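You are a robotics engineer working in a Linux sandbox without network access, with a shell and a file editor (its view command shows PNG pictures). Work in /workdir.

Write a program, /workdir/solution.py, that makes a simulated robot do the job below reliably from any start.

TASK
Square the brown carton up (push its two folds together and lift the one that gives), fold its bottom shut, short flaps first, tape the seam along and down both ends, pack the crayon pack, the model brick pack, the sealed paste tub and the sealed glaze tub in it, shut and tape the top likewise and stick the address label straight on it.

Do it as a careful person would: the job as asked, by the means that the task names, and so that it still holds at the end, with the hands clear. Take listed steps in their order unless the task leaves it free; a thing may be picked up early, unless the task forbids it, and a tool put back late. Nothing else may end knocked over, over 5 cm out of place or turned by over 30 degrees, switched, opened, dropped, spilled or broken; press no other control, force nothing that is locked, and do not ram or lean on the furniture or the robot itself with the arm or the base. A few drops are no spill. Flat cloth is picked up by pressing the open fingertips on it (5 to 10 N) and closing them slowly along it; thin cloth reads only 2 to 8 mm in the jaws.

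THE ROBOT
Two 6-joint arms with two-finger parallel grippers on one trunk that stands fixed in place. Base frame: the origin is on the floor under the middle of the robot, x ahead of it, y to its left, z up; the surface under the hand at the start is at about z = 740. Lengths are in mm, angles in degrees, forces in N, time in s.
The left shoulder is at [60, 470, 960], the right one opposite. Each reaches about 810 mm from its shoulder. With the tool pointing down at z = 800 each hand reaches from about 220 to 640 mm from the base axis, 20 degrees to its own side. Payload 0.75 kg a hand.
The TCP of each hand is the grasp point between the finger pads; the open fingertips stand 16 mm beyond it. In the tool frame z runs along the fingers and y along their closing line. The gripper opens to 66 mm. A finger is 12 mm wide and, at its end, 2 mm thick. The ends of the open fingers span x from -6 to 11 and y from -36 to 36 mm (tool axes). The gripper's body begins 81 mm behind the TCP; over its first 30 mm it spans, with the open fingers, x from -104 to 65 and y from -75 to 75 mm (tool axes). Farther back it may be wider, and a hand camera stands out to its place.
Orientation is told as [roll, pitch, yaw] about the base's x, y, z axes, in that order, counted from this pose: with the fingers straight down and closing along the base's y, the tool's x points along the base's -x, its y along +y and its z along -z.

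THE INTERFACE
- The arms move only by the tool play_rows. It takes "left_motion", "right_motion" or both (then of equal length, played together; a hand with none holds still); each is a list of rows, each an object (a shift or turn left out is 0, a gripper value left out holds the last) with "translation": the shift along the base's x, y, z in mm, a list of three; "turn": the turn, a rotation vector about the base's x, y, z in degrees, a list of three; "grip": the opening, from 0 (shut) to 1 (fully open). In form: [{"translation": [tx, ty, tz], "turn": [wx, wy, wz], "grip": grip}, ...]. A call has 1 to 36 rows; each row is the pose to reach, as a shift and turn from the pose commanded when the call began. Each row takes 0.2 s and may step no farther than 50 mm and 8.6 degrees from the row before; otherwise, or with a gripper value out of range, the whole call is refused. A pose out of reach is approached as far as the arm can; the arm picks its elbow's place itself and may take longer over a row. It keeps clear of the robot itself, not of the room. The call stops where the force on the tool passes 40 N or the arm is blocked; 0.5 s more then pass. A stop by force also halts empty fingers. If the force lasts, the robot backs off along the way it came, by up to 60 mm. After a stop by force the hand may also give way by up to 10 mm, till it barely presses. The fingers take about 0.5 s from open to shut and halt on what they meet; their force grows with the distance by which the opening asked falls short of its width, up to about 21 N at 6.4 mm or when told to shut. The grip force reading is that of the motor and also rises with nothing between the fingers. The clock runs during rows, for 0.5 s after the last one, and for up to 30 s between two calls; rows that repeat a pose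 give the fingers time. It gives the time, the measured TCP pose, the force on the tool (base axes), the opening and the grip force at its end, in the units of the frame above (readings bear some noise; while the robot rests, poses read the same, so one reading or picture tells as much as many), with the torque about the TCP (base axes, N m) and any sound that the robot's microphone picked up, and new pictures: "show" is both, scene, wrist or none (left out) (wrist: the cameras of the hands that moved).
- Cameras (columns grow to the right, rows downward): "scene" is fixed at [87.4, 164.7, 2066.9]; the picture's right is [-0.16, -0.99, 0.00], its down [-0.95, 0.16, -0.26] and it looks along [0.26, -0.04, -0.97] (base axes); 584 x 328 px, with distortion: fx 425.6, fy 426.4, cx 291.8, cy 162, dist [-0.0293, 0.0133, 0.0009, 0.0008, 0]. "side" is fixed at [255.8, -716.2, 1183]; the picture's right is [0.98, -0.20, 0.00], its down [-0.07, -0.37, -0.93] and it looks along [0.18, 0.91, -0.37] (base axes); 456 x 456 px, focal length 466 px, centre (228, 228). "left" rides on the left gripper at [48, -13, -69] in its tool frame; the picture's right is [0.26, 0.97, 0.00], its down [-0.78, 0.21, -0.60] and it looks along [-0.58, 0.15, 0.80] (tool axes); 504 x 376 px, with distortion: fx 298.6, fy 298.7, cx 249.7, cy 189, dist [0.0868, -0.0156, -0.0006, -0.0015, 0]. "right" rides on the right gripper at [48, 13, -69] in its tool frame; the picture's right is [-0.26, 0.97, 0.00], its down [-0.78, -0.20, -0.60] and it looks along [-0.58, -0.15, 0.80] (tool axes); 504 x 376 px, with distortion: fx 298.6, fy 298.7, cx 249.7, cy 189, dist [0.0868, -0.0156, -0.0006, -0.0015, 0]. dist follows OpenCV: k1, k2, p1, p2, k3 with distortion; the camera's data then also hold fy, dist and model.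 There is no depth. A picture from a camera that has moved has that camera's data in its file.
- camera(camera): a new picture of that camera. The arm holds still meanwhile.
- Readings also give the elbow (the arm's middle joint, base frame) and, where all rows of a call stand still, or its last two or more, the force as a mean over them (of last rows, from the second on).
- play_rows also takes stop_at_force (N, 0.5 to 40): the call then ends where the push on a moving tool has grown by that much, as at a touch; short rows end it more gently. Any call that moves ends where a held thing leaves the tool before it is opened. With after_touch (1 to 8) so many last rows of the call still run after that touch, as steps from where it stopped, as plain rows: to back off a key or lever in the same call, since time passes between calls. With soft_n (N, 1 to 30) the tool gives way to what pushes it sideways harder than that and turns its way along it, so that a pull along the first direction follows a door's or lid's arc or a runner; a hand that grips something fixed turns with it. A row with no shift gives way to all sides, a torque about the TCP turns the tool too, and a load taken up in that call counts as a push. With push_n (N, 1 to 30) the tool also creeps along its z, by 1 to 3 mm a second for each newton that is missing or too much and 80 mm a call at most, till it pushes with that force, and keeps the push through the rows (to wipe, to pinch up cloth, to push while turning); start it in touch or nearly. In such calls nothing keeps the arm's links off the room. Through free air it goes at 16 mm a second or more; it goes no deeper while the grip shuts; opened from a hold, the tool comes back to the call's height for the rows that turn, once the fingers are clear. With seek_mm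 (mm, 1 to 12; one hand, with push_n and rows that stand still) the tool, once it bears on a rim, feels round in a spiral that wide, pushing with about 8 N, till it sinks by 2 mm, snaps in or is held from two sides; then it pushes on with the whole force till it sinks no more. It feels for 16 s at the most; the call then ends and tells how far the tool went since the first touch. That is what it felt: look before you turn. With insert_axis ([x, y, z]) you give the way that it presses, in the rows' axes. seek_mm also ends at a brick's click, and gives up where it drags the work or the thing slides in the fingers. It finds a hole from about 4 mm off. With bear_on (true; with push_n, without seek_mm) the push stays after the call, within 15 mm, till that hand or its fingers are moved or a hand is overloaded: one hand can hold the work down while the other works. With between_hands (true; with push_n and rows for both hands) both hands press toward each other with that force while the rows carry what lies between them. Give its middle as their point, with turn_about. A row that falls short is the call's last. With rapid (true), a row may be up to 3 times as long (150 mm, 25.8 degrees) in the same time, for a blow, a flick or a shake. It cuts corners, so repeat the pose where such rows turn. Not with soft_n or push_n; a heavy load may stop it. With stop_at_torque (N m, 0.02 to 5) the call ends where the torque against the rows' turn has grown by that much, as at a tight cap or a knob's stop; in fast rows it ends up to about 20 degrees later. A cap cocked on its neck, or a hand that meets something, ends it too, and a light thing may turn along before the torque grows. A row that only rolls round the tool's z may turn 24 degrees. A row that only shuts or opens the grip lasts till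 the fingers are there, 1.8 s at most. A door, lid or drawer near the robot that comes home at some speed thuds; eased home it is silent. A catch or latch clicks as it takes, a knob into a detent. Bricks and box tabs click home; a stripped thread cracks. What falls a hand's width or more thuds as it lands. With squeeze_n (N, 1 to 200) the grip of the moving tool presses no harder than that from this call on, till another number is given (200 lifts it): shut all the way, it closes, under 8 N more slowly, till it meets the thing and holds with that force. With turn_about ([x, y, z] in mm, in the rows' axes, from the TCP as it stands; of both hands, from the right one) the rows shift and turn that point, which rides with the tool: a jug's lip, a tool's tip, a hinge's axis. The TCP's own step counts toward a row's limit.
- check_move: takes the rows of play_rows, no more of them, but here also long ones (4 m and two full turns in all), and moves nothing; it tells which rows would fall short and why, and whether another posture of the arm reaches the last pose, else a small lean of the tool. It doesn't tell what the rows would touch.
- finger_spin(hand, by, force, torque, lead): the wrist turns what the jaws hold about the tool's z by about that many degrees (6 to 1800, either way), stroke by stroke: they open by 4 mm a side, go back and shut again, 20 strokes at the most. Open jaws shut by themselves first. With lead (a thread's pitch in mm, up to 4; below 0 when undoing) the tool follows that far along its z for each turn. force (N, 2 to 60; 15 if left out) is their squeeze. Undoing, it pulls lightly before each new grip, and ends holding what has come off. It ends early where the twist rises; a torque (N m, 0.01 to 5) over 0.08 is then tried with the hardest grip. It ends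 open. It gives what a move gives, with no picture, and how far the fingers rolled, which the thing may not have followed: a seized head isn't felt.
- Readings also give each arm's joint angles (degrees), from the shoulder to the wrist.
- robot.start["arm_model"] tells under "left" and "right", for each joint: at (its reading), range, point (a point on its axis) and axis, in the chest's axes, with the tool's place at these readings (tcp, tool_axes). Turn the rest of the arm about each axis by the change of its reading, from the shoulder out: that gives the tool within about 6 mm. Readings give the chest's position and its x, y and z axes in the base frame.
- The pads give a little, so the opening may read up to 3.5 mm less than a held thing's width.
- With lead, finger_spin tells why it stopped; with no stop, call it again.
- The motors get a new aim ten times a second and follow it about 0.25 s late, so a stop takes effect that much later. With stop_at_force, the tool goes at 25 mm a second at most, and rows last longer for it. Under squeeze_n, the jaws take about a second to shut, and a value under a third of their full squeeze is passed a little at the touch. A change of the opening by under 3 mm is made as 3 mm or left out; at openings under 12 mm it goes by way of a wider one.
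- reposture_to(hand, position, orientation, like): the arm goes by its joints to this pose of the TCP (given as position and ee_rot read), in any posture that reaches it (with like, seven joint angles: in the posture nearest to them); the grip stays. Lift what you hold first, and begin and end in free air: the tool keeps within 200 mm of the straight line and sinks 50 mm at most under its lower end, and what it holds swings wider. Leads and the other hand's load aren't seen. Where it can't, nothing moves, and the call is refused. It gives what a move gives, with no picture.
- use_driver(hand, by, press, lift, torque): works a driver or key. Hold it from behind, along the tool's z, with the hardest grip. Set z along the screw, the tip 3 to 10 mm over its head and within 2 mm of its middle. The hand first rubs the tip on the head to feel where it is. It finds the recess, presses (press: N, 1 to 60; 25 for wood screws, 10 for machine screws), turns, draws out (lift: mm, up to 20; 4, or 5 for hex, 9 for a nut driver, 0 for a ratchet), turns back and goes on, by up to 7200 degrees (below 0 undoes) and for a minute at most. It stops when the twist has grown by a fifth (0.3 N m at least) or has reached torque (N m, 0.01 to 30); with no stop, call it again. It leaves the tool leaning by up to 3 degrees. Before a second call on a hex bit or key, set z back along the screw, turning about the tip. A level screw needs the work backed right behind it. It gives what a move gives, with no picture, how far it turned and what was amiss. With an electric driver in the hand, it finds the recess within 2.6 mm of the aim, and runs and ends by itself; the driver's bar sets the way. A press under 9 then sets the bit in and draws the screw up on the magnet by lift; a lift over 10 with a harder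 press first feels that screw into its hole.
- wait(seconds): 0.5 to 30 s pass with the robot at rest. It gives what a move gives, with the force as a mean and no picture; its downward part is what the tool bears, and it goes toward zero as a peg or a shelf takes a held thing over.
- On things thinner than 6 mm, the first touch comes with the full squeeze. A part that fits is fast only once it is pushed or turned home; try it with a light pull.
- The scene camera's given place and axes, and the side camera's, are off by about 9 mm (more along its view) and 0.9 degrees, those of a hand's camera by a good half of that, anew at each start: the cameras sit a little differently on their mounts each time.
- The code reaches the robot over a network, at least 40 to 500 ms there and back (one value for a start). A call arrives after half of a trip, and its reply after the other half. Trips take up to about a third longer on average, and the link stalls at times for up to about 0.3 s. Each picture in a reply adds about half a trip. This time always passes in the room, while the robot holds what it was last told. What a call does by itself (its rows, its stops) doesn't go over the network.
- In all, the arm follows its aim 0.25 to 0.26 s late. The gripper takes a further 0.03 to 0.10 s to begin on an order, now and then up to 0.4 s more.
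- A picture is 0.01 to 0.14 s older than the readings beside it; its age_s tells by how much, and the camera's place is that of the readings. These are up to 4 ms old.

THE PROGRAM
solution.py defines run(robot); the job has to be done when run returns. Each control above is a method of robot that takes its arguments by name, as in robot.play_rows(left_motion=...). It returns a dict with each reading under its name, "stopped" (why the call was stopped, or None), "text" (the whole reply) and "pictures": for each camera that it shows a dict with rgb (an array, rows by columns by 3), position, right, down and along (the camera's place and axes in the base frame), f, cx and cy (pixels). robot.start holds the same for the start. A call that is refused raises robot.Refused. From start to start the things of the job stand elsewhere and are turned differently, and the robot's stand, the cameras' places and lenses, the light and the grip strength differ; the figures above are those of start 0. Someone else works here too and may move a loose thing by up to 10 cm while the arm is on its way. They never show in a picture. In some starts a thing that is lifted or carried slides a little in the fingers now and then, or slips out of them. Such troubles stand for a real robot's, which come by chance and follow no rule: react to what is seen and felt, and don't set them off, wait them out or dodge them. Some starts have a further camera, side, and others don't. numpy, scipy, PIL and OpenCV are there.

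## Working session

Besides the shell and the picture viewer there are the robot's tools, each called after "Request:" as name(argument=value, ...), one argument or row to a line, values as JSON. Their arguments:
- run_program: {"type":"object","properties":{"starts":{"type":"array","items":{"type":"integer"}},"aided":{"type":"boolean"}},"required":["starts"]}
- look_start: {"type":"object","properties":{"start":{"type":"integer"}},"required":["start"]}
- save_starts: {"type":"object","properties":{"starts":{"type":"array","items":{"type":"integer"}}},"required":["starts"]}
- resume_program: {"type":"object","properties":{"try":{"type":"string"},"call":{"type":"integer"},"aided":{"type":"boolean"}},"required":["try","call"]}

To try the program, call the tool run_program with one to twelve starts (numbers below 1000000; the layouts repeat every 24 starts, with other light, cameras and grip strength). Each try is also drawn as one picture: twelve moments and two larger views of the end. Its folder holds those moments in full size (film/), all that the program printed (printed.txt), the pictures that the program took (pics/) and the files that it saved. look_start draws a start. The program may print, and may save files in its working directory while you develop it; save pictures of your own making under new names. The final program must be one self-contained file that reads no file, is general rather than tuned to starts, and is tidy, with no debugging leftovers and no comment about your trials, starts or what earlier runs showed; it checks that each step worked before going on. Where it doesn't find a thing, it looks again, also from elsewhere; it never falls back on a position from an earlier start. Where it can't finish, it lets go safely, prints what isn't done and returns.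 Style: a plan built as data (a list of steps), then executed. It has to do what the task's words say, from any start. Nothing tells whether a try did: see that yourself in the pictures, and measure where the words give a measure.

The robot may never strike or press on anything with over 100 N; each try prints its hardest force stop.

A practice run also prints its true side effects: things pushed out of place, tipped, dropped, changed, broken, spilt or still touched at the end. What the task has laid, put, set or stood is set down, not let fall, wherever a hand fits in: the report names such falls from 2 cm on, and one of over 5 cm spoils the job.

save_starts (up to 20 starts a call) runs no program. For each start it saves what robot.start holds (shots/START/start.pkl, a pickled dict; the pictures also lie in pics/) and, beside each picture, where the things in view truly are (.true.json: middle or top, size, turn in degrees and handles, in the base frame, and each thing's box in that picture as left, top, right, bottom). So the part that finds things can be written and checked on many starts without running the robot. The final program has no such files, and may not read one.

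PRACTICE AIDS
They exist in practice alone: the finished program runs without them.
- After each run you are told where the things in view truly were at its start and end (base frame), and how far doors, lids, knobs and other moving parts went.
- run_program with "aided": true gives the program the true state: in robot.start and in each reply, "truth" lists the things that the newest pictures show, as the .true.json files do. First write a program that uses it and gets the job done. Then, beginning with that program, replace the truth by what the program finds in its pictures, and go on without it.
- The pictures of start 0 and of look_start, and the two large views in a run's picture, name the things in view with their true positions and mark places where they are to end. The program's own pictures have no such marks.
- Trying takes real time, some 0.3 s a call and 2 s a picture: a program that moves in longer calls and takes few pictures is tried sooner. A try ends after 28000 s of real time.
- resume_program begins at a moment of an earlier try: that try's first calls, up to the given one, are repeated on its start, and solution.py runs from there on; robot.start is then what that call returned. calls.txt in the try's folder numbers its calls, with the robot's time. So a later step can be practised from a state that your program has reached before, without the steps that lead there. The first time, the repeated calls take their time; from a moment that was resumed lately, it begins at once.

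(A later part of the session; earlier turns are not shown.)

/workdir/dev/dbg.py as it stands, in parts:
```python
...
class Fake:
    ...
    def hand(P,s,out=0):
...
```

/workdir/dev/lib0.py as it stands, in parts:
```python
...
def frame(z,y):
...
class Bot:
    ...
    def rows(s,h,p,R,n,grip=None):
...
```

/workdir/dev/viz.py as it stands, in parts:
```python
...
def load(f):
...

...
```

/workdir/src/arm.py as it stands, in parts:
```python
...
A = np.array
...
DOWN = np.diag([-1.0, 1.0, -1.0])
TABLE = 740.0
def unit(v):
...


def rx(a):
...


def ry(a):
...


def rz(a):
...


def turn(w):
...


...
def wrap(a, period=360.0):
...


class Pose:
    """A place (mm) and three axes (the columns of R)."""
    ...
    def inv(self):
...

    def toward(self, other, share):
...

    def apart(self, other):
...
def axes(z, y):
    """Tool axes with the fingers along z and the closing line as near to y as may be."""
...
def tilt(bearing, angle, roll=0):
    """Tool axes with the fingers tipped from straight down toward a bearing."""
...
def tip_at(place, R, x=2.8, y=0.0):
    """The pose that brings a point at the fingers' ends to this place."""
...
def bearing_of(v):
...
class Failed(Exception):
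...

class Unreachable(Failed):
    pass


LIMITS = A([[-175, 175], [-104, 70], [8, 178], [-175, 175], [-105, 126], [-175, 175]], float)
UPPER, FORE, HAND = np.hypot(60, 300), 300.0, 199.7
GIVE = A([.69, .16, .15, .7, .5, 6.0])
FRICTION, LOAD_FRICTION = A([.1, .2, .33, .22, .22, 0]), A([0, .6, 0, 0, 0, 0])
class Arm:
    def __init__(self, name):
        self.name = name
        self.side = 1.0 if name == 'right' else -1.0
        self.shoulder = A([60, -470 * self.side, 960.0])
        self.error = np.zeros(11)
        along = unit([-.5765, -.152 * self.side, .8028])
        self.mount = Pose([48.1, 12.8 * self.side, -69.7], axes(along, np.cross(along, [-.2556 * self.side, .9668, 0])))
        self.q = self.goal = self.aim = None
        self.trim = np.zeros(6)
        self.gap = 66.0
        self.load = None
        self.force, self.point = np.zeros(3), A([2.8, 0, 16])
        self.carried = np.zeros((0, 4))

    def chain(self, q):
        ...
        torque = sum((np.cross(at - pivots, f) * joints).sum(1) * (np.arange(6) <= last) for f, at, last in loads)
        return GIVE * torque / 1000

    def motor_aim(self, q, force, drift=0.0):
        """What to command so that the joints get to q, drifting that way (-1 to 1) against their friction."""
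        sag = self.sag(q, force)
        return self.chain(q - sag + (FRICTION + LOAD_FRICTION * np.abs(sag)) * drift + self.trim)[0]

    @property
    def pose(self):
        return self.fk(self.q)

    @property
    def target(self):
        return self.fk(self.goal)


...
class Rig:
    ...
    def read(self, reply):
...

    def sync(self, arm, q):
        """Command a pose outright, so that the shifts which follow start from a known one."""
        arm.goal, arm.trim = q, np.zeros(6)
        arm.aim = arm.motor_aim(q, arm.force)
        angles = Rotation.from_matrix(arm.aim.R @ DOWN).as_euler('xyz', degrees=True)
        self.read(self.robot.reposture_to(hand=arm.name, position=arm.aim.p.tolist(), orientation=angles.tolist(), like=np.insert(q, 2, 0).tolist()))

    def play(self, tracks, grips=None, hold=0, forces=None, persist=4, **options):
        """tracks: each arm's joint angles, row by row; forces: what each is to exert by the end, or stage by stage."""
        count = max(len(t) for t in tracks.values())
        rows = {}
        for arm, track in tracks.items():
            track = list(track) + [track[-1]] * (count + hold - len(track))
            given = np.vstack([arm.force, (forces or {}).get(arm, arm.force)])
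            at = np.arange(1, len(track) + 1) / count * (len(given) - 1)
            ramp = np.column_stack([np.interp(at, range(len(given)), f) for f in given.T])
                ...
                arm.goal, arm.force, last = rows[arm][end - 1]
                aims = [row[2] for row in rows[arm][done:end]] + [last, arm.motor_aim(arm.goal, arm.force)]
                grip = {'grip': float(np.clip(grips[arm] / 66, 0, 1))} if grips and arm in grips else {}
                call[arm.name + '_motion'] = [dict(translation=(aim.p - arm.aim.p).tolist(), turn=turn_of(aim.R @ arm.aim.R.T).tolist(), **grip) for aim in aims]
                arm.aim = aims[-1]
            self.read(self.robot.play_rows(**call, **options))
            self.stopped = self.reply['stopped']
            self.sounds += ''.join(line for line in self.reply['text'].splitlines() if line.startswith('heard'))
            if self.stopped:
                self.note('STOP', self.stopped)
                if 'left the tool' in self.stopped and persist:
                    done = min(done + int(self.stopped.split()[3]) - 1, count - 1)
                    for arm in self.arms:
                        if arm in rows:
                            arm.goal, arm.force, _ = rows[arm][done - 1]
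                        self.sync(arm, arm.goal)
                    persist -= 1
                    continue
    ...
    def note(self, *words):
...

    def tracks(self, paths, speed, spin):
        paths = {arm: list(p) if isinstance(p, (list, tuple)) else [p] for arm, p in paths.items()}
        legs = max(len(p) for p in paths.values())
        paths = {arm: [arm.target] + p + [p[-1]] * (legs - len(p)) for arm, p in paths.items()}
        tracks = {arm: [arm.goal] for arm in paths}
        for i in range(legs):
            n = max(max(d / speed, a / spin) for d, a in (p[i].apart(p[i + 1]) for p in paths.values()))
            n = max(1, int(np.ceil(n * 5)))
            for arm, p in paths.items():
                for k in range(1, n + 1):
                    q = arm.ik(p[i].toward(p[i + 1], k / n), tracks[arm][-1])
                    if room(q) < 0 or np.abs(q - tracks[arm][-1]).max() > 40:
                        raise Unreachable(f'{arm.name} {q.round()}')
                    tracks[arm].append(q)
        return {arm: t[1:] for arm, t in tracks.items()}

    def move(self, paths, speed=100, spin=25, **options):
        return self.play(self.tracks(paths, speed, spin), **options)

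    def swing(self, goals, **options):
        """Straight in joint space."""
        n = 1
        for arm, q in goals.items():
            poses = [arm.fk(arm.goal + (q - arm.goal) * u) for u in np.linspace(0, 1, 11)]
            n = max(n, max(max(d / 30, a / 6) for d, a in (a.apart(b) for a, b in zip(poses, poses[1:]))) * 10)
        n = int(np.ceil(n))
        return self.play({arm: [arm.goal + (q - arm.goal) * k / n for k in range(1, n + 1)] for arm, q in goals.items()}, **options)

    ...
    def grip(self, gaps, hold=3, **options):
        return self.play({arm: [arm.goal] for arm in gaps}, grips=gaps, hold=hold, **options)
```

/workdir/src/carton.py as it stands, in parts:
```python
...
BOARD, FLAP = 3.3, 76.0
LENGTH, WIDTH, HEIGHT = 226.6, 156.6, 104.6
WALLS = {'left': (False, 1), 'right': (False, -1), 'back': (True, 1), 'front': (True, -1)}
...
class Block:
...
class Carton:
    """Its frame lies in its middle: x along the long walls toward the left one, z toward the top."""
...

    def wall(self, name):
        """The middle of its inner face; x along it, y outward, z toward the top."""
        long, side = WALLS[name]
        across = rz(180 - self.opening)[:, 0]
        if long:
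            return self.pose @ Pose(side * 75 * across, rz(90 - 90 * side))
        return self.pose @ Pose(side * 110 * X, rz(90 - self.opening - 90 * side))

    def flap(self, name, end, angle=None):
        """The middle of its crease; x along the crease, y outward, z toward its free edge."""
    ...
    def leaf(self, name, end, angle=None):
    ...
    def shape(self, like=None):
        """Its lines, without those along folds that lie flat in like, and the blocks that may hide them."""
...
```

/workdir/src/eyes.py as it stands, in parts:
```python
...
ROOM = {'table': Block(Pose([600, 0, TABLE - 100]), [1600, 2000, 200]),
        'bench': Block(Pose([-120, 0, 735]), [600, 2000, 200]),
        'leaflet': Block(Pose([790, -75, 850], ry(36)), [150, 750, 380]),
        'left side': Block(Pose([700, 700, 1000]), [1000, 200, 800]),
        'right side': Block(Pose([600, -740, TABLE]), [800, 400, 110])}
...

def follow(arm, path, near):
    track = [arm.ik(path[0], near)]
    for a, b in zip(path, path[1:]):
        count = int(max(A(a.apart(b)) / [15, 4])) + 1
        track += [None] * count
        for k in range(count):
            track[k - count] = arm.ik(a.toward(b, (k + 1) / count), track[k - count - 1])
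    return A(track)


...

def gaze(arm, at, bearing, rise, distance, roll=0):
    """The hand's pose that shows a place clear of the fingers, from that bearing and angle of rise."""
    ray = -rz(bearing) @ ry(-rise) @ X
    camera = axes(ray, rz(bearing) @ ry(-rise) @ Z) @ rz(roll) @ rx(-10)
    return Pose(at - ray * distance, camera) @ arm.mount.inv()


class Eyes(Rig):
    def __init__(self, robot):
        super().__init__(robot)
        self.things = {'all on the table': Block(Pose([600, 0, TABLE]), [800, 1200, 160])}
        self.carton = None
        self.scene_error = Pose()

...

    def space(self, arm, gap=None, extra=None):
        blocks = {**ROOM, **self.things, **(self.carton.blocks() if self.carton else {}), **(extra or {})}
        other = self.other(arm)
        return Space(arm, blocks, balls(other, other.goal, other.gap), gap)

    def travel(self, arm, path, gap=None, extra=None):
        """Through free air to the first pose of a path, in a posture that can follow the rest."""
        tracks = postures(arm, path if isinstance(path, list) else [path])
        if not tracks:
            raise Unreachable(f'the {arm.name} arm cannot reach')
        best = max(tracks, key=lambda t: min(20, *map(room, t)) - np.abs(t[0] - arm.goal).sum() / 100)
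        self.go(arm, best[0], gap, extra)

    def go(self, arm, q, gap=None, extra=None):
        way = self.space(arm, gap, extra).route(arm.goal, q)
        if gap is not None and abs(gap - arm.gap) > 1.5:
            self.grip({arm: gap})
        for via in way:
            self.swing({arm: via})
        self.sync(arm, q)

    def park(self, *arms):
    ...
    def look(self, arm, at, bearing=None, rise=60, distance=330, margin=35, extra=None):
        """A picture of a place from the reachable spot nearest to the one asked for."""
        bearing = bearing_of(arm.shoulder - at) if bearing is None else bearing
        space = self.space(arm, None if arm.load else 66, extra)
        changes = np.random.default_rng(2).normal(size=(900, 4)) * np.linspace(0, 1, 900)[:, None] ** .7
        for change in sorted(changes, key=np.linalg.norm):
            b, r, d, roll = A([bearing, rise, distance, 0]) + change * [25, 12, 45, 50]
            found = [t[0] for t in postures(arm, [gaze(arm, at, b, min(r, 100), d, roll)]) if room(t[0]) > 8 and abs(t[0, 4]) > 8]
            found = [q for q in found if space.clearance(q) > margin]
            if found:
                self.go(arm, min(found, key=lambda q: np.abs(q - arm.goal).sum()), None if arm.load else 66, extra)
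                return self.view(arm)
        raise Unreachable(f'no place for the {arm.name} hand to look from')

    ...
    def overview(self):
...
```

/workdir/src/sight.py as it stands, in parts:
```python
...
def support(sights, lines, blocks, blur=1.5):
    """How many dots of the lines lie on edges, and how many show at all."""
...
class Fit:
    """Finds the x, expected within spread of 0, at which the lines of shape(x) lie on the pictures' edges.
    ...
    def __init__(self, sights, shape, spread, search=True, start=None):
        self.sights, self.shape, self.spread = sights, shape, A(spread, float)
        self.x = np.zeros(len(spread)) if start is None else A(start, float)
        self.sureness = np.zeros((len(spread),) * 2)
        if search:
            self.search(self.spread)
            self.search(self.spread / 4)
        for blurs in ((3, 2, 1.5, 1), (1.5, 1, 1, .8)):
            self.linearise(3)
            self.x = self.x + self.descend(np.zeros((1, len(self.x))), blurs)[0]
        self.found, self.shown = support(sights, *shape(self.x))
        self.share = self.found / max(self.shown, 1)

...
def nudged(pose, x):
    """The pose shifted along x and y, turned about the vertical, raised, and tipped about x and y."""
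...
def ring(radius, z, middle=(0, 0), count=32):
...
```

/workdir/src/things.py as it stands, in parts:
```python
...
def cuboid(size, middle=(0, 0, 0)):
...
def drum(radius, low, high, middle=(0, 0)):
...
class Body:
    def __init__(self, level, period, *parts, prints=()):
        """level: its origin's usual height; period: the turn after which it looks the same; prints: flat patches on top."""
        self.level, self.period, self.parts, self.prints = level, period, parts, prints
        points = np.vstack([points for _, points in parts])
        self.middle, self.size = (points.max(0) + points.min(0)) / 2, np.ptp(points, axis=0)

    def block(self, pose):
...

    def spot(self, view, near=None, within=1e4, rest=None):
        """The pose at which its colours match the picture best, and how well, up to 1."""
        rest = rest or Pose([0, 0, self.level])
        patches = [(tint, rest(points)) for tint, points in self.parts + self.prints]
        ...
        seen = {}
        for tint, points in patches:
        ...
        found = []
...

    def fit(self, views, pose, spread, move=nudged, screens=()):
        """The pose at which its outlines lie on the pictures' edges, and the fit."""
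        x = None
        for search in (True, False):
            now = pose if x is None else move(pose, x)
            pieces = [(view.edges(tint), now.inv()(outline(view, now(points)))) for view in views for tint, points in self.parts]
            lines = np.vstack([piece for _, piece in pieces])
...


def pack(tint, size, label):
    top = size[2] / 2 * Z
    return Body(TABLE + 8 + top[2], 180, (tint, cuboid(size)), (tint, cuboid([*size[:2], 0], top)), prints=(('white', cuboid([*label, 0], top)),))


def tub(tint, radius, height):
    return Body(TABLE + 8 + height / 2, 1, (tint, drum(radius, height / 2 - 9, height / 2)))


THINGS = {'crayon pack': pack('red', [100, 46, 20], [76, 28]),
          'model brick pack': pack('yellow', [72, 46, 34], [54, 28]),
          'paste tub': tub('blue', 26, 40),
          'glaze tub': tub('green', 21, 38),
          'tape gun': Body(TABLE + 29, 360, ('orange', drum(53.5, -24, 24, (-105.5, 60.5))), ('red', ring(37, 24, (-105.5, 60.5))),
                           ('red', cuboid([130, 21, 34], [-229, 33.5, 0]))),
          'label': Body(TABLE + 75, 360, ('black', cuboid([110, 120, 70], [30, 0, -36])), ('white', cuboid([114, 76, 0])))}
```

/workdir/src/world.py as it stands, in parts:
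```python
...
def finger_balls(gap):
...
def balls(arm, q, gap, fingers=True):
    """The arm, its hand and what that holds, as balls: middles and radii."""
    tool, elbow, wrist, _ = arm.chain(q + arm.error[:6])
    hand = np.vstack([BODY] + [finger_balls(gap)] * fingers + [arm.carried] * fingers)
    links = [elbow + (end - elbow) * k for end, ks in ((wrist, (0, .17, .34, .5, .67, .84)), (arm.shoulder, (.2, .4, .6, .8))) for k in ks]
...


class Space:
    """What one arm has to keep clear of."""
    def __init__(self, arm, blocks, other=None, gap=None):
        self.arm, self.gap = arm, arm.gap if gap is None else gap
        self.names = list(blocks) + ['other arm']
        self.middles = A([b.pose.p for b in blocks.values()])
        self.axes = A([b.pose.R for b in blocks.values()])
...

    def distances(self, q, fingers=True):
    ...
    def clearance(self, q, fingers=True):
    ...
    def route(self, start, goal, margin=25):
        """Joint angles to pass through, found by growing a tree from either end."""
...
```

```bash
cd /workdir; python3 - <<'E'
s=open('src/arm.py').read()
s=s.replace('''        self.load = None
        self.force, self.point = np.zeros(3), A([2.8, 0, 16])
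        self.carried = np.zeros((0, 4))
''','''        self.force = np.zeros(3)
        self.take(None)

    def take(self, name, carried=(), load=None, point=(2.8, 0, 16)):
        """What the hand holds: its balls, its mass and the middle of that, and the point that it presses with (tool axes)."""
        self.holds, self.carried, self.load, self.point = name, A(carried, float).reshape(-1, 4), load, A(point, float)
''')
a=s.index("    def sync(self"); b=s.index("    def play(self")
s=s[:a]+'''    def sync(self, arm, q):
        """Command a pose outright, so that the shifts which follow start from a known one."""
        aim = arm.motor_aim(q, arm.force) if np.abs(q - arm.q).max() < 12 else None
        arm.goal = q if aim else arm.q
        aim = aim or arm.motor_aim(arm.q, arm.force)
        angles = Rotation.from_matrix(aim.R @ DOWN).as_euler('xyz', degrees=True)
        try:
            self.read(self.robot.reposture_to(hand=arm.name, position=aim.p.tolist(), orientation=angles.tolist(), like=np.insert(arm.goal, 2, 0).tolist()))
        except self.robot.Refused:
            if not self.stopped:
                return
        arm.aim = aim

'''+s[b:]
a=s.index("            if self.stopped:\n                self.note('STOP'"); b=s.index("    def tracks(self")
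s=s[:a]+'''            if not self.stopped:
                done = end
            elif 'left the tool' in self.stopped and persist and not any(arm.holds and self.empty(arm) for arm in rows):
                done = min(done + int(self.stopped.split()[3]) - 1, count - 1)
                for arm in self.arms:
                    if arm in rows:
                        arm.goal, arm.force, _ = rows[arm][done - 1]
                    self.sync(arm, arm.goal)
                persist -= 1
            else:
                for arm in self.arms if 'measured one' in self.stopped else rows:
                    arm.force, arm.trim = np.zeros(3), np.zeros(6)
                    self.sync(arm, arm.q)
                raise Stopped(self.stopped)

    def empty(self, arm):
        return arm.gap < 8

'''+s[b:]
s=s.replace('''class Unreachable(Failed):
    pass
''','''class Unreachable(Failed):
    pass


class Stopped(Failed):
    pass
''')
s=s.replace("        return self.play(self.tracks(paths","        self.play(self.tracks(paths").replace("        return self.play({arm: [arm.goal + (q","        self.play({arm: [arm.goal + (q").replace("        return self.play({arm: [arm.goal] for arm in gaps}","        self.play({arm: [arm.goal] for arm in gaps}")
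s=s.replace('''        """Straight in joint space."""
        n = 1
        for arm, q in goals.items():
''','''        """Straight in joint space."""
        n = 1
        for arm, q in goals.items():
            arm.trim = np.zeros(6)
''')
open('src/arm.py','w').write(s)

s=open('src/carton.py').read()
s=s.replace('''    @property
    def borders(self):''','''    def rim(self, spacing=12):
        """Points along its edges."""
        corners = self.corners
        edges = [(corners[i], corners[i | bit]) for i in range(8) for bit in (1, 2, 4) if not i & bit]
        return np.vstack([np.linspace(a, b, int(np.linalg.norm(b - a) / spacing) + 2) for a, b in edges])

    def distance(self, points):
        over = np.abs(self.pose.inv()(points)) - self.size / 2
        return (np.linalg.norm(np.maximum(over, 0), axis=1) + np.minimum(over.max(1), 0)).min(initial=1e3)

    @property
    def borders(self):''')
s=s.replace('''    def wall(self, name):''','''    def opened(self, opening, anchor):
        """At another opening, with the anchor wall where it is."""
        other = Carton(self.pose, opening, self.flaps)
        return other.at(self.pose + (self.wall(anchor).p - other.wall(anchor).p))

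    def turned_over(self):
        """The same carton with its ends, and its long walls, named the other way round."""
        swap = {'top': 'bottom', 'bottom': 'top', 'front': 'back', 'back': 'front'}
        return Carton(self.pose @ Pose(R=rx(180)), 180 - self.opening, {(swap.get(w, w), swap[e]): a for (w, e), a in self.flaps.items()})

    def set(self, walls, angle):
        self.flaps.update({(wall, 'top'): angle for wall in walls})

    def angles(self, walls):
        return A([self.flaps[wall, 'top'] for wall in walls])

    @property
    def corners(self):
        return np.vstack([block.corners for block in self.blocks().values()])

    @property
    def hull(self):
        corners = self.pose.inv()(self.corners)
        return Block(self.pose @ Pose((corners.max(0) + corners.min(0)) / 2), np.ptp(corners, axis=0))

    def wall(self, name):''')
open('src/carton.py','w').write(s)

s=open('src/things.py').read()
a=s.index("    def __init__(self, level"); b=s.index("    def spot(self")
s=s[:a]+'''    def __init__(self, level, period, bulk, *parts, prints=()):
        """level: its origin's usual height; period: the turn after which it looks the same; bulk: blocks that fill it."""
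        self.level, self.period, self.bulk, self.parts, self.prints = level, period, bulk, parts, prints
        self.size, self.middle = bulk[0].size, np.mean([points.mean(0) for _, points in parts], 0)

    def blocks(self, pose):
        return [Block(pose @ block.pose, block.size) for block in self.bulk]

'''+s[b:]
a=s.index("def pack(tint")
s=s[:a]+'''def pack(tint, size, label):
    top = size[2] / 2 * Z
    return Body(TRAY + top[2], 180, [Block(Pose(), size)], (tint, cuboid(size)), (tint, cuboid([*size[:2], 0], top)),
                prints=(('white', cuboid([*label, 0], top)),))


def tub(tint, width, height):
    return Body(TRAY + height / 2, 1, [Block(Pose(), [width, width, height])], (tint, drum(width / 2, height / 2 - 9, height / 2)))


TRAY, ROLL = TABLE + 8, (-105.5, 60.5)
GUN_BULK = [Block(Pose([-229, 33.5, -6]), [130, 22, 46]), Block(Pose([-30, 12, 0]), [84, 52, 58]), Block(Pose([-130, 30, -26]), [110, 70, 6])]
GUN_BULK += [Block(Pose([*ROLL, 0], rz(a)), [104, 42, 58]) for a in (0, 45, 90, 135)]
ITEMS = {'crayon pack': pack('red', [100, 46, 20], [76, 28]), 'model brick pack': pack('yellow', [72, 46, 34], [54, 28]),
         'paste tub': tub('blue', 52, 40), 'glaze tub': tub('green', 42, 38)}
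THINGS = {**ITEMS,
          'tape gun': Body(TABLE + 29, 360, GUN_BULK, ('orange', drum(53.5, -24, 24, ROLL)), ('red', ring(37, 24, ROLL)),
                           ('red', cuboid([130, 21, 34], [-229, 33.5, 0]))),
          'label': Body(TABLE + 75, 360, [Block(Pose([26, 0, -37.5]), [118, 120, 75])],
                        ('black', cuboid([110, 120, 70], [30, 0, -36])), ('white', cuboid([114, 76, 0])))}
'''
open('src/things.py','w').write(s)

s=open('src/world.py').read()
s=s.replace("[finger_balls(gap)] * fingers + [arm.carried] * fingers)","[finger_balls(gap)] * fingers + [arm.carried])")
open('src/world.py','w').write(s)
E
cat > src/moves.py <<'E'
from world import *

# ---------------------------------------------------------------- the manoeuvres, as lists of moves in the frame of what they work on


class Move:
    """Poses, forces and openings for the left and the right hand; None leaves one as it is."""

    def __init__(self, poses, push=(None, None), gaps=(None, None), **how):
        self.poses, self.push, self.gaps, self.how = poses, push, gaps, how


def one(side, pose, push=None, gap=None, **how):
    return Move(*[(None, value) if side > 0 else (value, None) for value in (pose, push, gap)], **how)


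def both(pose, push=None, gap=None, right=None, **how):
    """The left hand's move, and the same turned half round for the right hand."""
    return Move((pose, Pose(R=rz(180)) @ (right or pose)), (push, None if push is None else rz(180) @ push), (gap, gap), **how)


def cos(angle):
    return np.cos(np.radians(angle))


def stride(first, last, most):
    return np.linspace(first, last, int(abs(last - first) / most) + 2)[1:]


LEFT, RIGHT, NONE, TOP, SQUARE = -1, 1, np.zeros(3), HEIGHT / 2, Carton(Pose())


def on_flap(wall, angle, out, reach):
    return SQUARE.flap(wall, 'top', angle)([0, out, reach])


def into_flap(wall, angle):
    return -SQUARE.flap(wall, 'top', angle).R[:, 1]


def finger_at(place, R, toward, gap, x=2.8):
    """The pose that brings the end of one finger, the one on the side toward, to this place."""
    return tip_at(place, R, x, np.sign(R[:, 1] @ toward) * gap / 2)


def press_flat(height, force=0.0, **how):
    """Frame: on the table under the flat carton's middle, x toward its top flaps."""
    hands = [tip_at([-20, y, z + height], tilt(bearing, 10), 7.7) for y, z, bearing in ((100, 8.2, -45), (-100, 11, 45))]
    return Move(hands, (-force * Z,) * 2, (50, 50), **how)


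def crack_moves():
    """Frame: on the table under the middle of the lying front wall. One hand pins that wall's flap, the other lifts the fold."""
    def pin(inward, z, lean=38):
        return finger_at([inward - 126.6, -25, z], tilt(-10, lean, 90), -Z, 5.6)

    def fold(opening, inward, under):
        return finger_at(A([-100, -110, BOARD]) + rx(-opening) @ [0, inward - 146.6, -under], tilt(65, 40, 90), -Z, 71.6)

    crack = [Move((pin(-8, 90), fold(2, -12, 3.3) + 90 * Z), gaps=(0, 66)),
             Move((pin(-8, 20), fold(2, -12, 3.3) + 15 * Z)),
             Move((pin(-8, 5), fold(2, -10, 7)), speed=25, settle=True),
             one(LEFT, pin(3, 4.5), speed=15), one(LEFT, pin(3, -5), speed=15),
             one(RIGHT, fold(2, 12, 7.5), speed=15)]
    crack += [one(RIGHT, fold(a, 15, 7.5), speed=25) for a in (6, 12, 20, 30)]
    widen = [one(LEFT, pin(3, -5, 46))] + [one(RIGHT, fold(a, 20, 5)) for a in (*range(40, 111, 10), *range(100, 29, -10))]
    leave = [Move((pin(3, 7, 46), fold(30, -15, 12))), Move((pin(-40, 70, 40), fold(30, -30, 12) + [-30, 0, 90]))]
    return crack, widen, leave


def pinch(flap, lean, roll):
    return flap @ Pose([0, 0, FLAP - 15], ry(180 + lean) @ rz(roll))


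def hook_moves(carton):
    """World frame. Takes the lying carton by its upper bottom flap, rocking it up on the far ends of its flaps."""
    pivot, axis = Pose(carton.flap('front', 'top')([0, BOARD / 2, FLAP])), carton.pose.R[:, 0]
    grips = {a: pivot @ Pose(R=turn(axis * a)) @ pivot.inv() @ pinch(carton.flap('back', 'bottom'), 33, 0) for a in range(0, 29, 7)}
    path = [Pose(grip.p, grips[28].R) + 15 * (1 - a / 28) * Z for a, grip in grips.items()]
    moves = [one(RIGHT, path[0] @ Pose([0, 0, -50]), gap=60), one(RIGHT, path[0], speed=50)]
    return moves + [one(RIGHT, pose, gap=gap) for pose, gap in zip(path[1:], (52, 44, 36, 30))] + [one(RIGHT, path[-1], gap=0, hold=4)]


def shear_moves(opening, held):
    """Frame: the middle of the hanging carton, which stays there; held is the right hand's pose on the far wall."""
    def hands(angle, out):
        carton = Carton(Pose(), angle)
        push = tip_at(carton.flap('left', 'top', 3)([0, out, 30]), tilt(180 + .8 * max(0, 70 - angle), 30, 180))
        return push, Carton(Pose(), max(angle, 45)).wall('front') @ held

    start = [Move((hands(opening, 35)[0], None), gaps=(0, None)), Move((hands(opening, 12)[0], None))]
    push = [Move(hands(angle, 4)) for angle in stride(opening, 30, 12)]
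    back = [Move(hands(angle, 4 if angle < 90 else 12)) for angle in stride(30, 90, 12)]
    return start + push, back + [Move((hands(90, 45)[0] + 30 * Z, None))]


def short_moves(start=0.0):
    def at(angle, out=4):
        return tip_at(on_flap('left', angle, out, 60 if angle < 80 else 52), tilt(180, 22, 180))

    moves = [both(at(start, 30), gap=60), both(at(start, 14), settle=True)]
    moves += [both(at(a), 5 * into_flap('left', a), speed=50) for a in stride(start + 5, 115, 20)]
    return moves + [both(at(70), NONE, speed=50), both(at(45, 8)), both(at(40, 8) + 25 * Z)]


def crease_moves():
    """Each hand straddles an end wall and squeezes its flap flat against it, so that the flap stays down afterwards."""
    def at(depth, gap, out=1, **how):
        hands = [finger_at(on_flap('left', 0, BOARD / 2 + out, -depth), tilt(180, 24, roll), X, gap) for roll in (-90, 90)]
        return both(hands[0], None, gap, hands[1], **how)

    squeeze = [at(37, gap, speed=30, hold=2) for gap in (50, 40, 30, 22, 17)] + [at(37, 17, hold=18)]
    return [at(-60, 60), at(-20, 60, 4, settle=True), at(36, 60, speed=30)] + squeeze + [at(37, 60, 3, hold=2), at(-70, 60, 3)]


def on_long_flap(angle, out, reach):
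    return tip_at(on_flap('back', angle, out, reach) - 13 * cos(angle) * X, tilt(180, 38 + 8 * cos(angle), -25 * cos(angle)))


def long_moves(start=0.0):
    moves = [both(on_long_flap(start, 24, 72), gap=0), both(on_long_flap(start, 18, 70), settle=True)]
    moves += [both(on_long_flap(a, 9 * cos(a) + 1, 62 - a / 8), 7 * into_flap('back', a), speed=40) for a in stride(start, 90, 15)]
    return moves + [both(on_long_flap(92, 1, 50), -11 * Z, hold=20)]


def seam_moves():
    """While the right hand keeps the far flap down, the left one lets go and comes back astride the seam."""
    def astride(angle):
        return finger_at(on_flap('back', angle, BOARD / 2, 42) + 72 * X, tilt(180, 25), Y, 69, 7.7)

    off = [tip_at(on_flap('back', a, 6, 58) - 5 * X, tilt(180, 38)) for a in (65, 40, 20)]
    let_go = [one(LEFT, pose, NONE, speed=50) for pose in off + [off[-1] + [50, 10, 35]]]
    hold = [one(LEFT, astride(25) + 25 * Z, gap=66), one(LEFT, astride(25) + 4 * Z, settle=True)]
    hold += [one(LEFT, astride(a), -3 * k * Z, speed=30) for k, a in enumerate((45, 60, 75, 90), 1)] + [one(LEFT, astride(90), -24 * Z, hold=1)]
    leave = [one(RIGHT, Pose(R=rz(180)) @ on_long_flap(92, 1, 50) + [-40, 0, 40], NONE)]
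    return let_go, hold + leave, [one(LEFT, astride(90) + [10, 0, 40], NONE, speed=40)]


def corner_moves():
    """The left hand holds the carton down beside the gun's lane."""
    def at(z, back=0):
        return tip_at([55, -56, TOP + z], tilt(139, 62), 7.7) @ Pose([0, 0, -back])

    hold = [one(LEFT, at(25, 70), gap=0), one(LEFT, at(12), settle=True), one(LEFT, at(0), -14 * Z, speed=20), one(LEFT, at(0), -26 * Z, hold=1)]
    return hold, [one(LEFT, at(25, 60), NONE, speed=40)]


GUN_GRIP = tip_at([-184.5, 33.5, -24.5], ry(9) @ DOWN @ rz(180))
GUN_BALLS = A([(0, 0, z, 14) for z in (-18, 0, 18)] + [(-14, 22, z, 9) for z in (-20, 0, 20)] + [(-45, 12, 0, 30)]
              + [(*point, 32) for point in ring(30, 0, ROLL, 6)] + [(a, 33.5, 0, 19) for a in (-180, -215, -250, -280)], float)
END, DROP = LENGTH / 2 + 12, -46


def roll(grip, along, z, lean, push=None, steer=0, **how):
    """The roller's middle to a place on the seam's line, with the handle leaning ahead by lean."""
    gun = Pose([along, 0, TOP + z], rx(steer) @ ry(lean) @ np.column_stack([-Z, -X, Y]))
    return one(RIGHT, gun @ grip, push, **how)


def tape_moves(grip):
    """Its stages: near the first end, up that and to the middle of the top, on and down the second end, and away."""
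    near = [roll(grip, -175, 10, -45), roll(grip, -END - 14, DROP, -48, settle=True)]
    first = [roll(grip, -END, z, lean, 7 * X, speed=20) for z, lean in ((-40, -52), (-28, -57), (-16, -62), (-6, -66), (2, -68))]
    first += [roll(grip, -LENGTH / 2 - 12 * cos(a), 12 * cos(90 - a), lean, push, speed=15)
              for a, lean, push in ((30, -62, 7 * X), (60, -45, 5 * X), (90, -25, 3 * X - 5 * Z))]
    first += [roll(grip, along, 12, lean, 2 * X - 12 * Z, speed=25) for along, lean in ((-100, -15), (-80, -10), (-50, -3), (-20, 0))]
    second = [roll(grip, along, 12, lean, X - force * Z, speed=25) for along, lean, force in ((20, 8, 12), (60, 15, 12), (90, 28, 11), (108, 34, 7))]
    second += [roll(grip, END - 5, 8, 36, -4 * Z, speed=15)]
    second += [roll(grip, END, z, lean, -force * X, steer, speed=20, spin=12) for z, lean, steer, force in
               ((-1, 45, 0, 1.5), (-2, 62, 0, 2), (-4, 78, 0, 3), (-6, 78, 0, 7), (-20, 78, 2, 7), (-34, 77, 4, 7), (DROP, 76, 6, 7))]
    cut = [roll(grip, END + 2, DROP, lean, -3 * X, max(0, lean - 50) / 4, speed=20, spin=10) for lean in (60, 50, 44, 38, 32, 26)]
    away = [roll(grip, END + 25, DROP + 5, 30, NONE, speed=30), roll(grip, END + 25, 30, 30), roll(grip, 0, 80, 0)]
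    return near, first, second, cut, away


def tumble_moves(carton, goal, hold):
    """World frame. Both hands clamp the end walls at hold and give the carton a quarter turn about its long axis."""
    up = unit((carton.pose.R[2] + goal.R[2]) * [0, 1, 1])

    def clamp(pose, out=0, force=0, **how):
        hands = []
        for end in (1, -1):
            R = axes(-end * X * cos(9) - up * cos(81), np.cross(up, X))
            hands.append(pose @ tip_at([end * (LENGTH / 2 + out), *hold], R @ rz(180 * (R[:, 0] @ up > 0)), 7.7))
        return Move(hands, (-force * pose.R[:, 0], force * pose.R[:, 0]), (50, 50), **how)

    middle = Pose([0, *hold])
    poses = [(carton.pose @ middle).toward(goal @ middle, share) @ middle.inv() for share in np.linspace(0, 1, 7)]
    poses = [pose + max(0, TABLE + 11 - carton.at(pose).corners[:, 2].min()) * Z for pose in poses]
    moves = [clamp(carton.pose, 25), clamp(carton.pose, 3, settle=True), clamp(carton.pose, 0, 7, speed=20)]
    return moves + [clamp(pose, 0, 7) for pose in poses] + [clamp(goal + -Z, 0, 7, speed=25), clamp(goal, 25, speed=30)]


def spread_moves():
    def at(angle, inward=0, reach=62):
        return tip_at(on_flap('back', angle, -4.5 - inward, reach) + 15 * X, tilt(180, 30))

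    moves = [both(at(0, 12, 100), gap=0), both(at(0, 12), settle=True)]
    moves += [both(at(a), -6 * into_flap('back', a), speed=40) for a in stride(0, -115, 15)]
    return moves + [both(at(-115), hold=15), both(at(-115) + 30 * Z, NONE, speed=40), both(at(-115) + 120 * Z)]


def raise_moves(start, peak):
    def at(angle, out=0, up=0):
        R = tilt(180, 30)
        return finger_at(on_flap('back', angle, BOARD / 2, FLAP) + [20, out, up] + 12 * R[:, 2], R, Y, 44)

    moves = [both(at(start, 9, 45), gap=44), both(at(start, 9), settle=True), both(at(start), speed=20)]
    moves += [both(at(a), -6 * Y, speed=40) for a in stride(start, peak, 13)]
    return moves + [both(at(peak - 35), NONE, speed=40), both(at(peak - 35, 0, 50))]


def peel_moves():
    """Frame: the label's middle on its feeder, x toward the feeder's back."""
    def at(inward, z=0, tip=75):
        return tip_at([inward - 57, 0, z], tilt(0, tip, 90))

    reach = [one(LEFT, at(-40, 5), gap=30), one(LEFT, at(-8), settle=True), one(LEFT, at(17), speed=25, settle=True), one(LEFT, at(17), gap=0, hold=4)]
    return reach, [one(LEFT, at(0, 6), speed=15), one(LEFT, at(-30, 15), speed=20), one(LEFT, at(-100, 60), speed=40), one(LEFT, at(-100, 150, 65), speed=40)]


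LABEL_BALLS = A([(x, y, z, 12) for x in (-26, 2, 30) for y, z in ((0, 30), (5, 60), (14, 90), (22, 105))], float)
LABEL_SIDE = 34


def label_moves():
    """The left hand lays the label along the near flap; the right one pins its free end, then presses it on all over."""
    def laying(along, z):
        return tip_at([along, LABEL_SIDE, TOP + z], tilt(180, 65, 90))

    def dab(along, z, push=None, **how):
        return one(RIGHT, tip_at([along, LABEL_SIDE, TOP + z], tilt(0, 22), 7.7), push, **how)

    lay = [one(LEFT, laying(18, 110)), one(LEFT, laying(18, 85), settle=True)]
    lay += [one(LEFT, laying(*at), speed=25) for at in ((18, 62), (26, 45), (36, 25), (40, 10), (40, 4))]
    pin = [dab(-42, 50, gap=40), dab(-42, 10, settle=True), dab(-42, 0, speed=15), dab(-42, 0, -8 * Z, hold=2)]
    pin += [one(LEFT, laying(40, 7), gap=8, hold=3), one(LEFT, laying(62, 8), speed=15), one(LEFT, laying(110, 12), speed=30), one(LEFT, laying(170, 60))]
    press = [dab(-42, 12, NONE, speed=30)]
    for along in (-21, 0, 22, 46):
        press += [dab(along, 8), dab(along, 0, -8 * Z, speed=15, hold=2), dab(along, 12, NONE, speed=30)]
    return lay, pin, press + [dab(20, 80)]
E
cd src; python3 -c "
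from moves import *
a=roll(Pose(),0,0,20).poses[1].R; t=X; c,s=cos(20),cos(70); aa=-Z*c-t*s; b=-t*c+Z*s; print(np.abs(a-np.column_stack([aa,b,np.cross(aa,b)])).max()); print(rx(-30)@[0,-1,0],rx(-30)@[0,0,-1])"
```

```text
1.1102230246251565e-16
[ 0.        -0.8660254  0.5      ] [ 0.        -0.5       -0.8660254]
```

```bash
cd /workdir; python3 - <<'E'
s=open('src/moves.py').read()
s=s.replace("return push, Carton(Pose(), max(angle, 45)).wall('front') @ held","return push, carton.wall('front') @ held")
open('src/moves.py','w').write(s)

s=open('src/eyes.py').read()
s=s.replace("from world import *","from moves import *")
s=s.replace("""        'leaflet': Block""","""        'trunk': Block(Pose([-200, 0, 1000]), [440, 600, 800]),
        'leaflet': Block""")
s=s.replace("""        self.things = {'all on the table': Block(Pose([600, 0, TABLE]), [800, 1200, 160])}
""","""        self.things = {'all on the table': [Block(Pose([600, 0, TABLE]), [800, 1200, 160])]}
        self.places = {}
""")
a=s.index("    def space(self"); b=s.index("    def travel(self")
s=s[:a]+'''    def obstacles(self):
        return list(ROOM.values()) + [block for blocks in self.things.values() for block in blocks]

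    def space(self, arm, gap=None, extra=()):
        other = self.other(arm)
        blocks = self.obstacles() + list(extra) + list(self.carton.blocks().values() if self.carton and arm.holds != 'carton' else [])
        return Space(arm, blocks, balls(other, other.goal, other.gap), gap)

'''+s[b:]
s=s.replace("extra=None","extra=()")
s=s.replace('''        way = self.space(arm, gap, extra).route(arm.goal, q)
''','''        other = self.other(arm)
        if self.space(arm, gap).distances(q)[-1] < 12 and not other.holds and not other.force.any():
            self.park(other)
        way = self.space(arm, gap, extra).route(arm.goal, q)
''')
s=s.replace("None if arm.load else 66","None if arm.holds else 66")
open('src/eyes.py','w').write(s)

s=open('src/world.py').read()
s=s.replace("        self.names = list(blocks) + ['other arm']\n","").replace("blocks.values()","blocks")
open('src/world.py','w').write(s)
E
cat > src/find.py <<'E'
from eyes import *

# ---------------------------------------------------------------- finding the things

SEARCH = [A([x, y, TABLE]) for y in (-380, 280, -50) for x in (400, 620)] + [A([450, y, TABLE]) for y in (-560, 480)]


class Finder(Eyes):
    def nearer(self, place):
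        return self.R if place[1] < -100 else self.L

    def know(self, name, pose):
        self.places[name], self.things[name] = pose, THINGS[name].blocks(pose)

    def glimpse(self, name):
        """Rough poses of a thing: where it was, where the scene camera sees it, and what the hands find."""
        if name in self.places:
            yield self.places[name]
        self.park()
        for spot in [None] + SEARCH:
            view = self.overview() if spot is None else self.look(self.nearer(spot), spot, rise=75, distance=420, margin=60)
            pose, score = THINGS[name].spot(view)
            if score > .35:
                yield pose

    def find(self, name):
        """Its pose, from two close pictures that agree."""
        body = THINGS[name]
        for pose in self.glimpse(name):
            views = []
            for rise, aside in ((78, 0), (50, 25), (65, -30), (80, 0)):
                middle = pose(body.middle)
                arm = self.nearer(middle)
                view = self.look(arm, middle, bearing_of(arm.shoulder - middle) + aside, rise, 220 + body.size[0])
                seen, score = body.spot(view, pose.p, 170)
                if score < .38:
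                    break
                seen, fit = body.fit([view], seen, [5, 5, 4])
                if fit.share < .35:
                    continue
                views = views * (np.linalg.norm(seen.p - pose.p) < 14) + [view]
                pose = seen
                self.know(name, pose)
                if len(views) == 2:
                    if name in ITEMS and body.fit(views, pose, [5, 5, 3, 6])[0].p[2] < body.level - 5:
                        pose = pose + (TABLE - TRAY) * Z
                    self.know(name, body.fit(views, pose, [4, 4, 2])[0])
                    return self.places[name]
        raise Failed(f'the {name} is not to be found')

    def survey(self):
        """Learns where the things stand that the arms have to keep clear of."""
        self.park()
        view = self.overview()
        for name, body in THINGS.items():
            pose, score = body.spot(view)
            if score > .45 and name != 'tape gun':
                self.know(name, body.fit([view], pose, [4, 4, 4])[0])
            else:
                self.find(name)
        frame = Pose([0, 0, TABLE], self.places['crayon pack'].R)
        corners = frame.inv()(np.vstack([self.things[name][0].corners for name in ITEMS]))[:, :2]
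        self.things['tray'] = [Block(frame @ Pose([*(corners.max(0) + corners.min(0)) / 2, 4]), [*np.ptp(corners, axis=0) + 22, 8])]
        self.things.pop('all on the table', None)

    def fit_carton(self, views, guess, spread, opening=0.0, anchor=None, flaps=(), give=0.0):
        """spread: how far its pose may be off; opening and give: how far its opening and the named upper flaps may be."""
        def carton(x):
            pose, x = nudged(guess.pose, x[:len(spread)]), x[len(spread):]
            turned = {**guess.flaps, **{(wall, 'top'): guess.flaps[wall, 'top'] + a for wall, a in zip(flaps, x[1:])}}
            found = Carton(pose, guess.opening, turned)
            return found.opened(guess.opening + x[0], anchor) if anchor else Carton(pose, guess.opening + x[0], turned)

        fit = Fit([(view.edges('card'), True) for view in views], lambda x: carton(x).shape(guess), [*spread, opening + .01] + [give] * len(flaps))
        return carton(fit.x), fit

    def scan_flap(self, views, carton, wall):
        """The angle, of all that it can have, at which an upper flap's edges show best."""
        others = [block for key, block in carton.blocks().items() if key != (wall, 'top')]
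        angles = np.arange(-100, 101, 4.)
        leaves = [carton.leaf(wall, 'top', angle) for angle in angles]
        counts = A([support([(view.edges('card'), True) for view in views], leaf.borders[[1, 2, 3, 5, 6, 7]], others + [leaf], 2) for leaf in leaves])
        return angles[np.argmax(counts[:, 0] - .3 * counts[:, 1] - np.abs(angles - carton.flaps[wall, 'top']) * .05)]

    def carton_views(self, arms, aside=0):
        middle = self.carton.hull.pose.p
        views = [self.look(arm, middle, bearing_of(arm.shoulder - middle) + aside * arm.side, 52, 410) for arm in arms]
        return views + [self.overview()]

    def see_carton(self, flaps=(), arms=None, spread=(10, 10, 4), opening=2.0, anchor=None):
        """Brings what is known of the carton up to date, the angles of the named upper flaps included."""
        for aside in (0, 30, -25):
            views = self.carton_views(arms or self.arms, aside)
            for wide in (1, 5):
                carton, _ = self.fit_carton(views, self.carton, A(spread) * np.where(np.arange(len(spread)) < 3, wide, 1), opening, anchor, flaps, 5)
                for wall in flaps:
                    carton.set([wall], self.scan_flap(views, carton, wall))
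                carton, fit = self.fit_carton(views, carton, A(spread) / 3, opening / 2, anchor, flaps, 3)
                if self.judge(carton, fit):
                    moved = self.carton.pose.apart(carton.pose)[0]
                    self.carton = carton
                    if moved < 50:
                        return carton
                    break
        raise Failed('the carton does not show as expected')

    def judge(self, carton, fit):
        return fit.share > .4 and fit.found > 120

    def gun_grip(self, guess, views):
        """The right hand's pose on the gun: it may have drooped about the closing line and slid along the pads."""
        def grip(x):
            return Pose(guess.p + [x[1], 0, x[2]], ry(x[0]) @ guess.R)

        hand = self.R.pose
        _, fit = THINGS['tape gun'].fit(views, None, [4, 3, 3], lambda _, x: hand @ grip(x).inv())
        return grip(fit.x), fit
E
python3 - <<'E'
s=open('/workdir/src/things.py').read()
s=s.replace('''        x = None
        for search in (True, False):
            now = pose if x is None else move(pose, x)
''','''        x = np.zeros(len(spread))
        for search in (True, False):
            now = move(pose, x)
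''')
open('/workdir/src/things.py','w').write(s)
E
cat > src/job.py <<'E'
from find import *

# ---------------------------------------------------------------- the steps of the job

NEAR_EDGE, FAR_EDGE = 330, 612
STANDING, UPRIGHT = TABLE + 50.6 + FLAP, TABLE + TOP
SPOTS = {'crayon pack': (8, [(-22, -15)]), 'model brick pack': (21, [(26, -30), (-20, -30)]),
         'paste tub': (26, [(-14, 42)]), 'glaze tub': (25, [(31, -5)])}


def upright(x, y, bearing, z):
    return Pose([x, y, z], rz(bearing))


def lying(frame, opening):
    """The carton with its front wall on the table at frame."""
    carton = Carton(frame @ Pose(R=np.column_stack([Y, Z, X])), opening)
    return carton.at(carton.pose + (frame([0, 0, BOARD]) - carton.wall('front').p))


def under(carton):
    return Pose([*carton.wall('front').p[:2], TABLE], rz(bearing_of(carton.pose.R[:, 2])))


def choose(first, spread, margins, enough=12, count=260):
    """The place near first whose least margin is greatest; margins yields them for a place."""
    best = (-np.inf, None)
    for change in np.random.default_rng(4).normal(size=(count, len(first))) * np.linspace(0, 1.3, count)[:, None] ** .6:
        least, cost = enough, np.linalg.norm(change)
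        for margin in margins(*(first + change * spread)) if enough - cost > best[0] else [-np.inf]:
            least = min(least, margin)
            if least - cost <= best[0]:
                break
        else:
            best = (least - cost, first + change * spread, least)
    return best[1:]


class Job(Finder):
    def paths(self, frame, moves):
        paths = {arm: [(frame @ m.poses[k], m.gaps[k]) for m in moves if m.poses[k]] for k, arm in enumerate(self.arms)}
        return {arm: ([pose for pose, _ in paths[arm]], paths[arm][0][1]) for arm in (self.R, self.L) if paths[arm]}

    def approach(self, frame, moves, extra=()):
        for arm, (path, gap) in self.paths(frame, moves).items():
            self.travel(arm, path, gap, extra)

    def perform(self, frame, moves):
        for move in moves:
            how = dict({'speed': 60}, **move.how)
            settle = how.pop('settle', False)
            paths = {arm: frame @ pose for arm, pose in zip(self.arms, move.poses) if pose}
            self.move(paths, forces={arm: frame.R @ f for arm, f in zip(self.arms, move.push) if f is not None},
                      grips={arm: gap for arm, gap in zip(self.arms, move.gaps) if gap is not None}, **how)
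            if settle:
                self.settle(*paths)

    def do(self, frame, moves, extra=()):
        self.approach(frame, moves, extra)
        self.perform(frame, moves[1:] if not any(moves[0].how) else moves)

    def ease(self, frame, moves, carried=None, without=None):
        """How well the arms can make these moves: the least room of the joints (degrees) or clearance (2 mm)."""
        least = np.inf
        blocks = list(ROOM.values()) + [block for name, blocks in self.things.items() if name != without for block in blocks]
        for arm, (path, _) in self.paths(frame, moves).items():
            tracks = postures(arm, path, False)
            if not tracks:
                return -50
            track = max(tracks, key=lambda t: min(map(room, t)))
            own, arm.carried = arm.carried, arm.carried if carried is None else carried
            space = Space(arm, blocks)
            least = min(least, *map(room, track), *(space.clearance(q, False) / 2 + 2 for q in track), track[:, 2].min() - (25 if carried is None else 58))
            arm.carried = own
        return least

    def leeway(self, *cartons):
        """How far they keep from the other things, in half millimetres."""
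        points = np.vstack([block.rim() for blocks in self.things.values() for block in blocks])
        return min(carton.hull.distance(points) for carton in cartons) / 2 + 3
E
python3 - <<'E'
s=open('/workdir/src/eyes.py').read()
a=s.index("def follow("); b=s.index("def gaze(")
s=s[:a]+'''def follow(arm, path, near, closely):
    track = [arm.ik(path[0], near)]
    for a, b in zip(path, path[1:]):
        count = int(max(A(a.apart(b)) / [15, 4])) + 1 if closely else 1
        for k in range(count):
            track.append(arm.ik(a.toward(b, (k + 1) / count) if closely else b, track[-1]))
    return A(track)


def postures(arm, path, closely=True):
    """The joint angles along a path, for each way of bending the wrist that can follow it."""
    try:
        q = arm.ik(path[0])
        tracks = [follow(arm, path, near, closely) for near in (q, A([*q[:3], wrap(q[3] + 180), -q[4], wrap(q[5] + 180)]))]
    except Unreachable:
        return []
    return [t for t in tracks if min(map(room, t)) > 1 and np.abs(np.diff(t, axis=0)).max(initial=0) < (40 if closely else 100)]


'''+s[b:]
open('/workdir/src/eyes.py','w').write(s)
E
cat > dev/off.py <<'E'
"""offline job on a layout"""
import sys; sys.path.insert(0,'/workdir/dev')
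from viz import *
from job import *
LAY=pickle.load(open('/workdir/tmp/layouts.pkl','rb'))
FIX={1:(467,-354,0),5:(504,-345,12),8:(421,-406,5),16:(460,-303,10),17:(457,-385,0),18:(502,-379,5),20:(570,-390,0),23:(457,-385,0),19:(532,-407,-10)}
def job(s):
    class F: start=pickle.load(open(f'/workdir/shots/{s}/start.pkl','rb'))
    b=Job(F); l=LAY[s]; b.things={}
    for n,P in l['things'].items(): b.know(n,P)
    if s in FIX: x,y,a=FIX[s]; b.know('tape gun',Pose([x,y,769],rz(a))@Pose([105.5,-60.5,0]))
    if l['board']['centre'][0]: b.things['tray']=[Block(Pose(l['board']['centre'],rz(l['board']['yaw'])),[200,170,8])]
    b.carton=l['carton']
    for a in b.arms: a.goal=a.q=a.ik(tip_at([290,-430*a.side,1030],tilt(0,10)))
    return b
E
cat > tmp/t6.py <<'E'
import sys; sys.path.insert(0,'/workdir/dev')
from off import *
b=job(22); GB=np.column_stack([GUN_GRIP.inv()(GUN_BALLS[:,:3]),GUN_BALLS[:,3]])
M=dict(short=short_moves(),crease=crease_moves(),long=long_moves(),seam=sum(seam_moves(),[]),corner=sum(corner_moves(),[]),tape=sum(tape_moves(GUN_GRIP),[]),label=sum(label_moves(),[]),
  carry=[one(RIGHT,pinch(SQUARE.flap('front','top'),30,180))])
for z in(STANDING,UPRIGHT):
  print(z,list(M),'tumble')
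  for x,y,az in[(416,-127,115),(440,-135,120),(400,-145,112),(400,-100,112),(420,-100,116),(440,-100,120),(420,-70,120),(390,-70,112),(400,-110,105),(460,-100,125)]:
    F=upright(x,y,az,z); t0=time.time()
    e=[b.ease(F,m,GB if k=='tape' else None,'tape gun' if k=='tape' else None) for k,m in M.items()]
    c=Carton(F); c.set(WALLS,90); half=Pose([x,y+20,740+78.3],rz(az-8)@rx(90))
    e.append(b.ease(Pose(),tumble_moves(c,half,(35,0))))
    print((x,y,az),A(e).round(),'lee %.0f'%b.leeway(c),'%.2fs'%(time.time()-t0))
E
python3 tmp/t6.py
```

```text
866.6 ['short', 'crease', 'long', 'seam', 'corner', 'tape', 'label', 'carry'] tumble
(416, -127, 115) [ 3. 26.  8.  8. 21. 16. 16. 20.  6.] lee 44 0.06s
(440, -135, 120) [-50.  16. -50. -50.  20.  19.  35.  -5. -50.] lee 32 0.05s
(400, -145, 112) [ 4. 22. 16. -0. 18. 15. 21. 35.  8.] lee 40 0.06s
(400, -100, 112) [ 7. 38. 15. 30. 25.  1. 43. 23.  9.] lee 61 0.06s
(420, -100, 116) [  4.  36. -50.  23.  25.   9.  26.   4.   7.] lee 55 0.06s
(440, -100, 120) [-50.  27. -50.  14.  25.  16.  39. -50.   2.] lee 49 0.05s
(420, -70, 120) [-50.  29. -50.  29.  32.   5.  29. -50.   6.] lee 44 0.05s
(390, -70, 112) [  9.  43.   9.  38.  30. -15.  44.  17.   8.] lee 46 0.06s
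(400, -110, 105) [ 16.  33.  28.  27.  15. -12.  41.  33.   9.] lee 58 0.06s
(460, -100, 125) [-50.   3. -50.  -3.  26.  20.  12. -50. -50.] lee 48 0.05s
792.3 ['short', 'crease', 'long', 'seam', 'corner', 'tape', 'label', 'carry'] tumble
(416, -127, 115) [  3.  27.  18.  18.  14.   7.  29.  26. -15.] lee 44 0.06s
(440, -135, 120) [-50.  23. -50.   3.  13.   7.  26.  17. -50.] lee 32 0.05s
(400, -145, 112) [  5.  25.  16.  16.  11.   7.  28.  32. -17.] lee 40 0.06s
(400, -100, 112) [  9.  32.  22.  27.  18.  -1.  28.  27. -15.] lee 61 0.06s
(420, -100, 116) [  5.  31.   7.  24.  18.   7.  30.  20. -14.] lee 55 0.06s
(440, -100, 120) [-50.  26. -50.  21.  18.   7.  30.  -2. -15.] lee 49 0.05s
(420, -70, 120) [-50.  27. -50.  27.  24.   2.  28.  -4. -14.] lee 44 0.05s
(390, -70, 112) [ 11.  36.  20.  33.  22. -50.  27.  24.  -9.] lee 46 0.05s
(400, -110, 105) [ 18.  30.  23.  25.   8. -50.  32.  31. -15.] lee 58 0.06s
(460, -100, 125) [-50.  18. -50.  16.  19.   4.  12. -50. -50.] lee 48 0.05s
```

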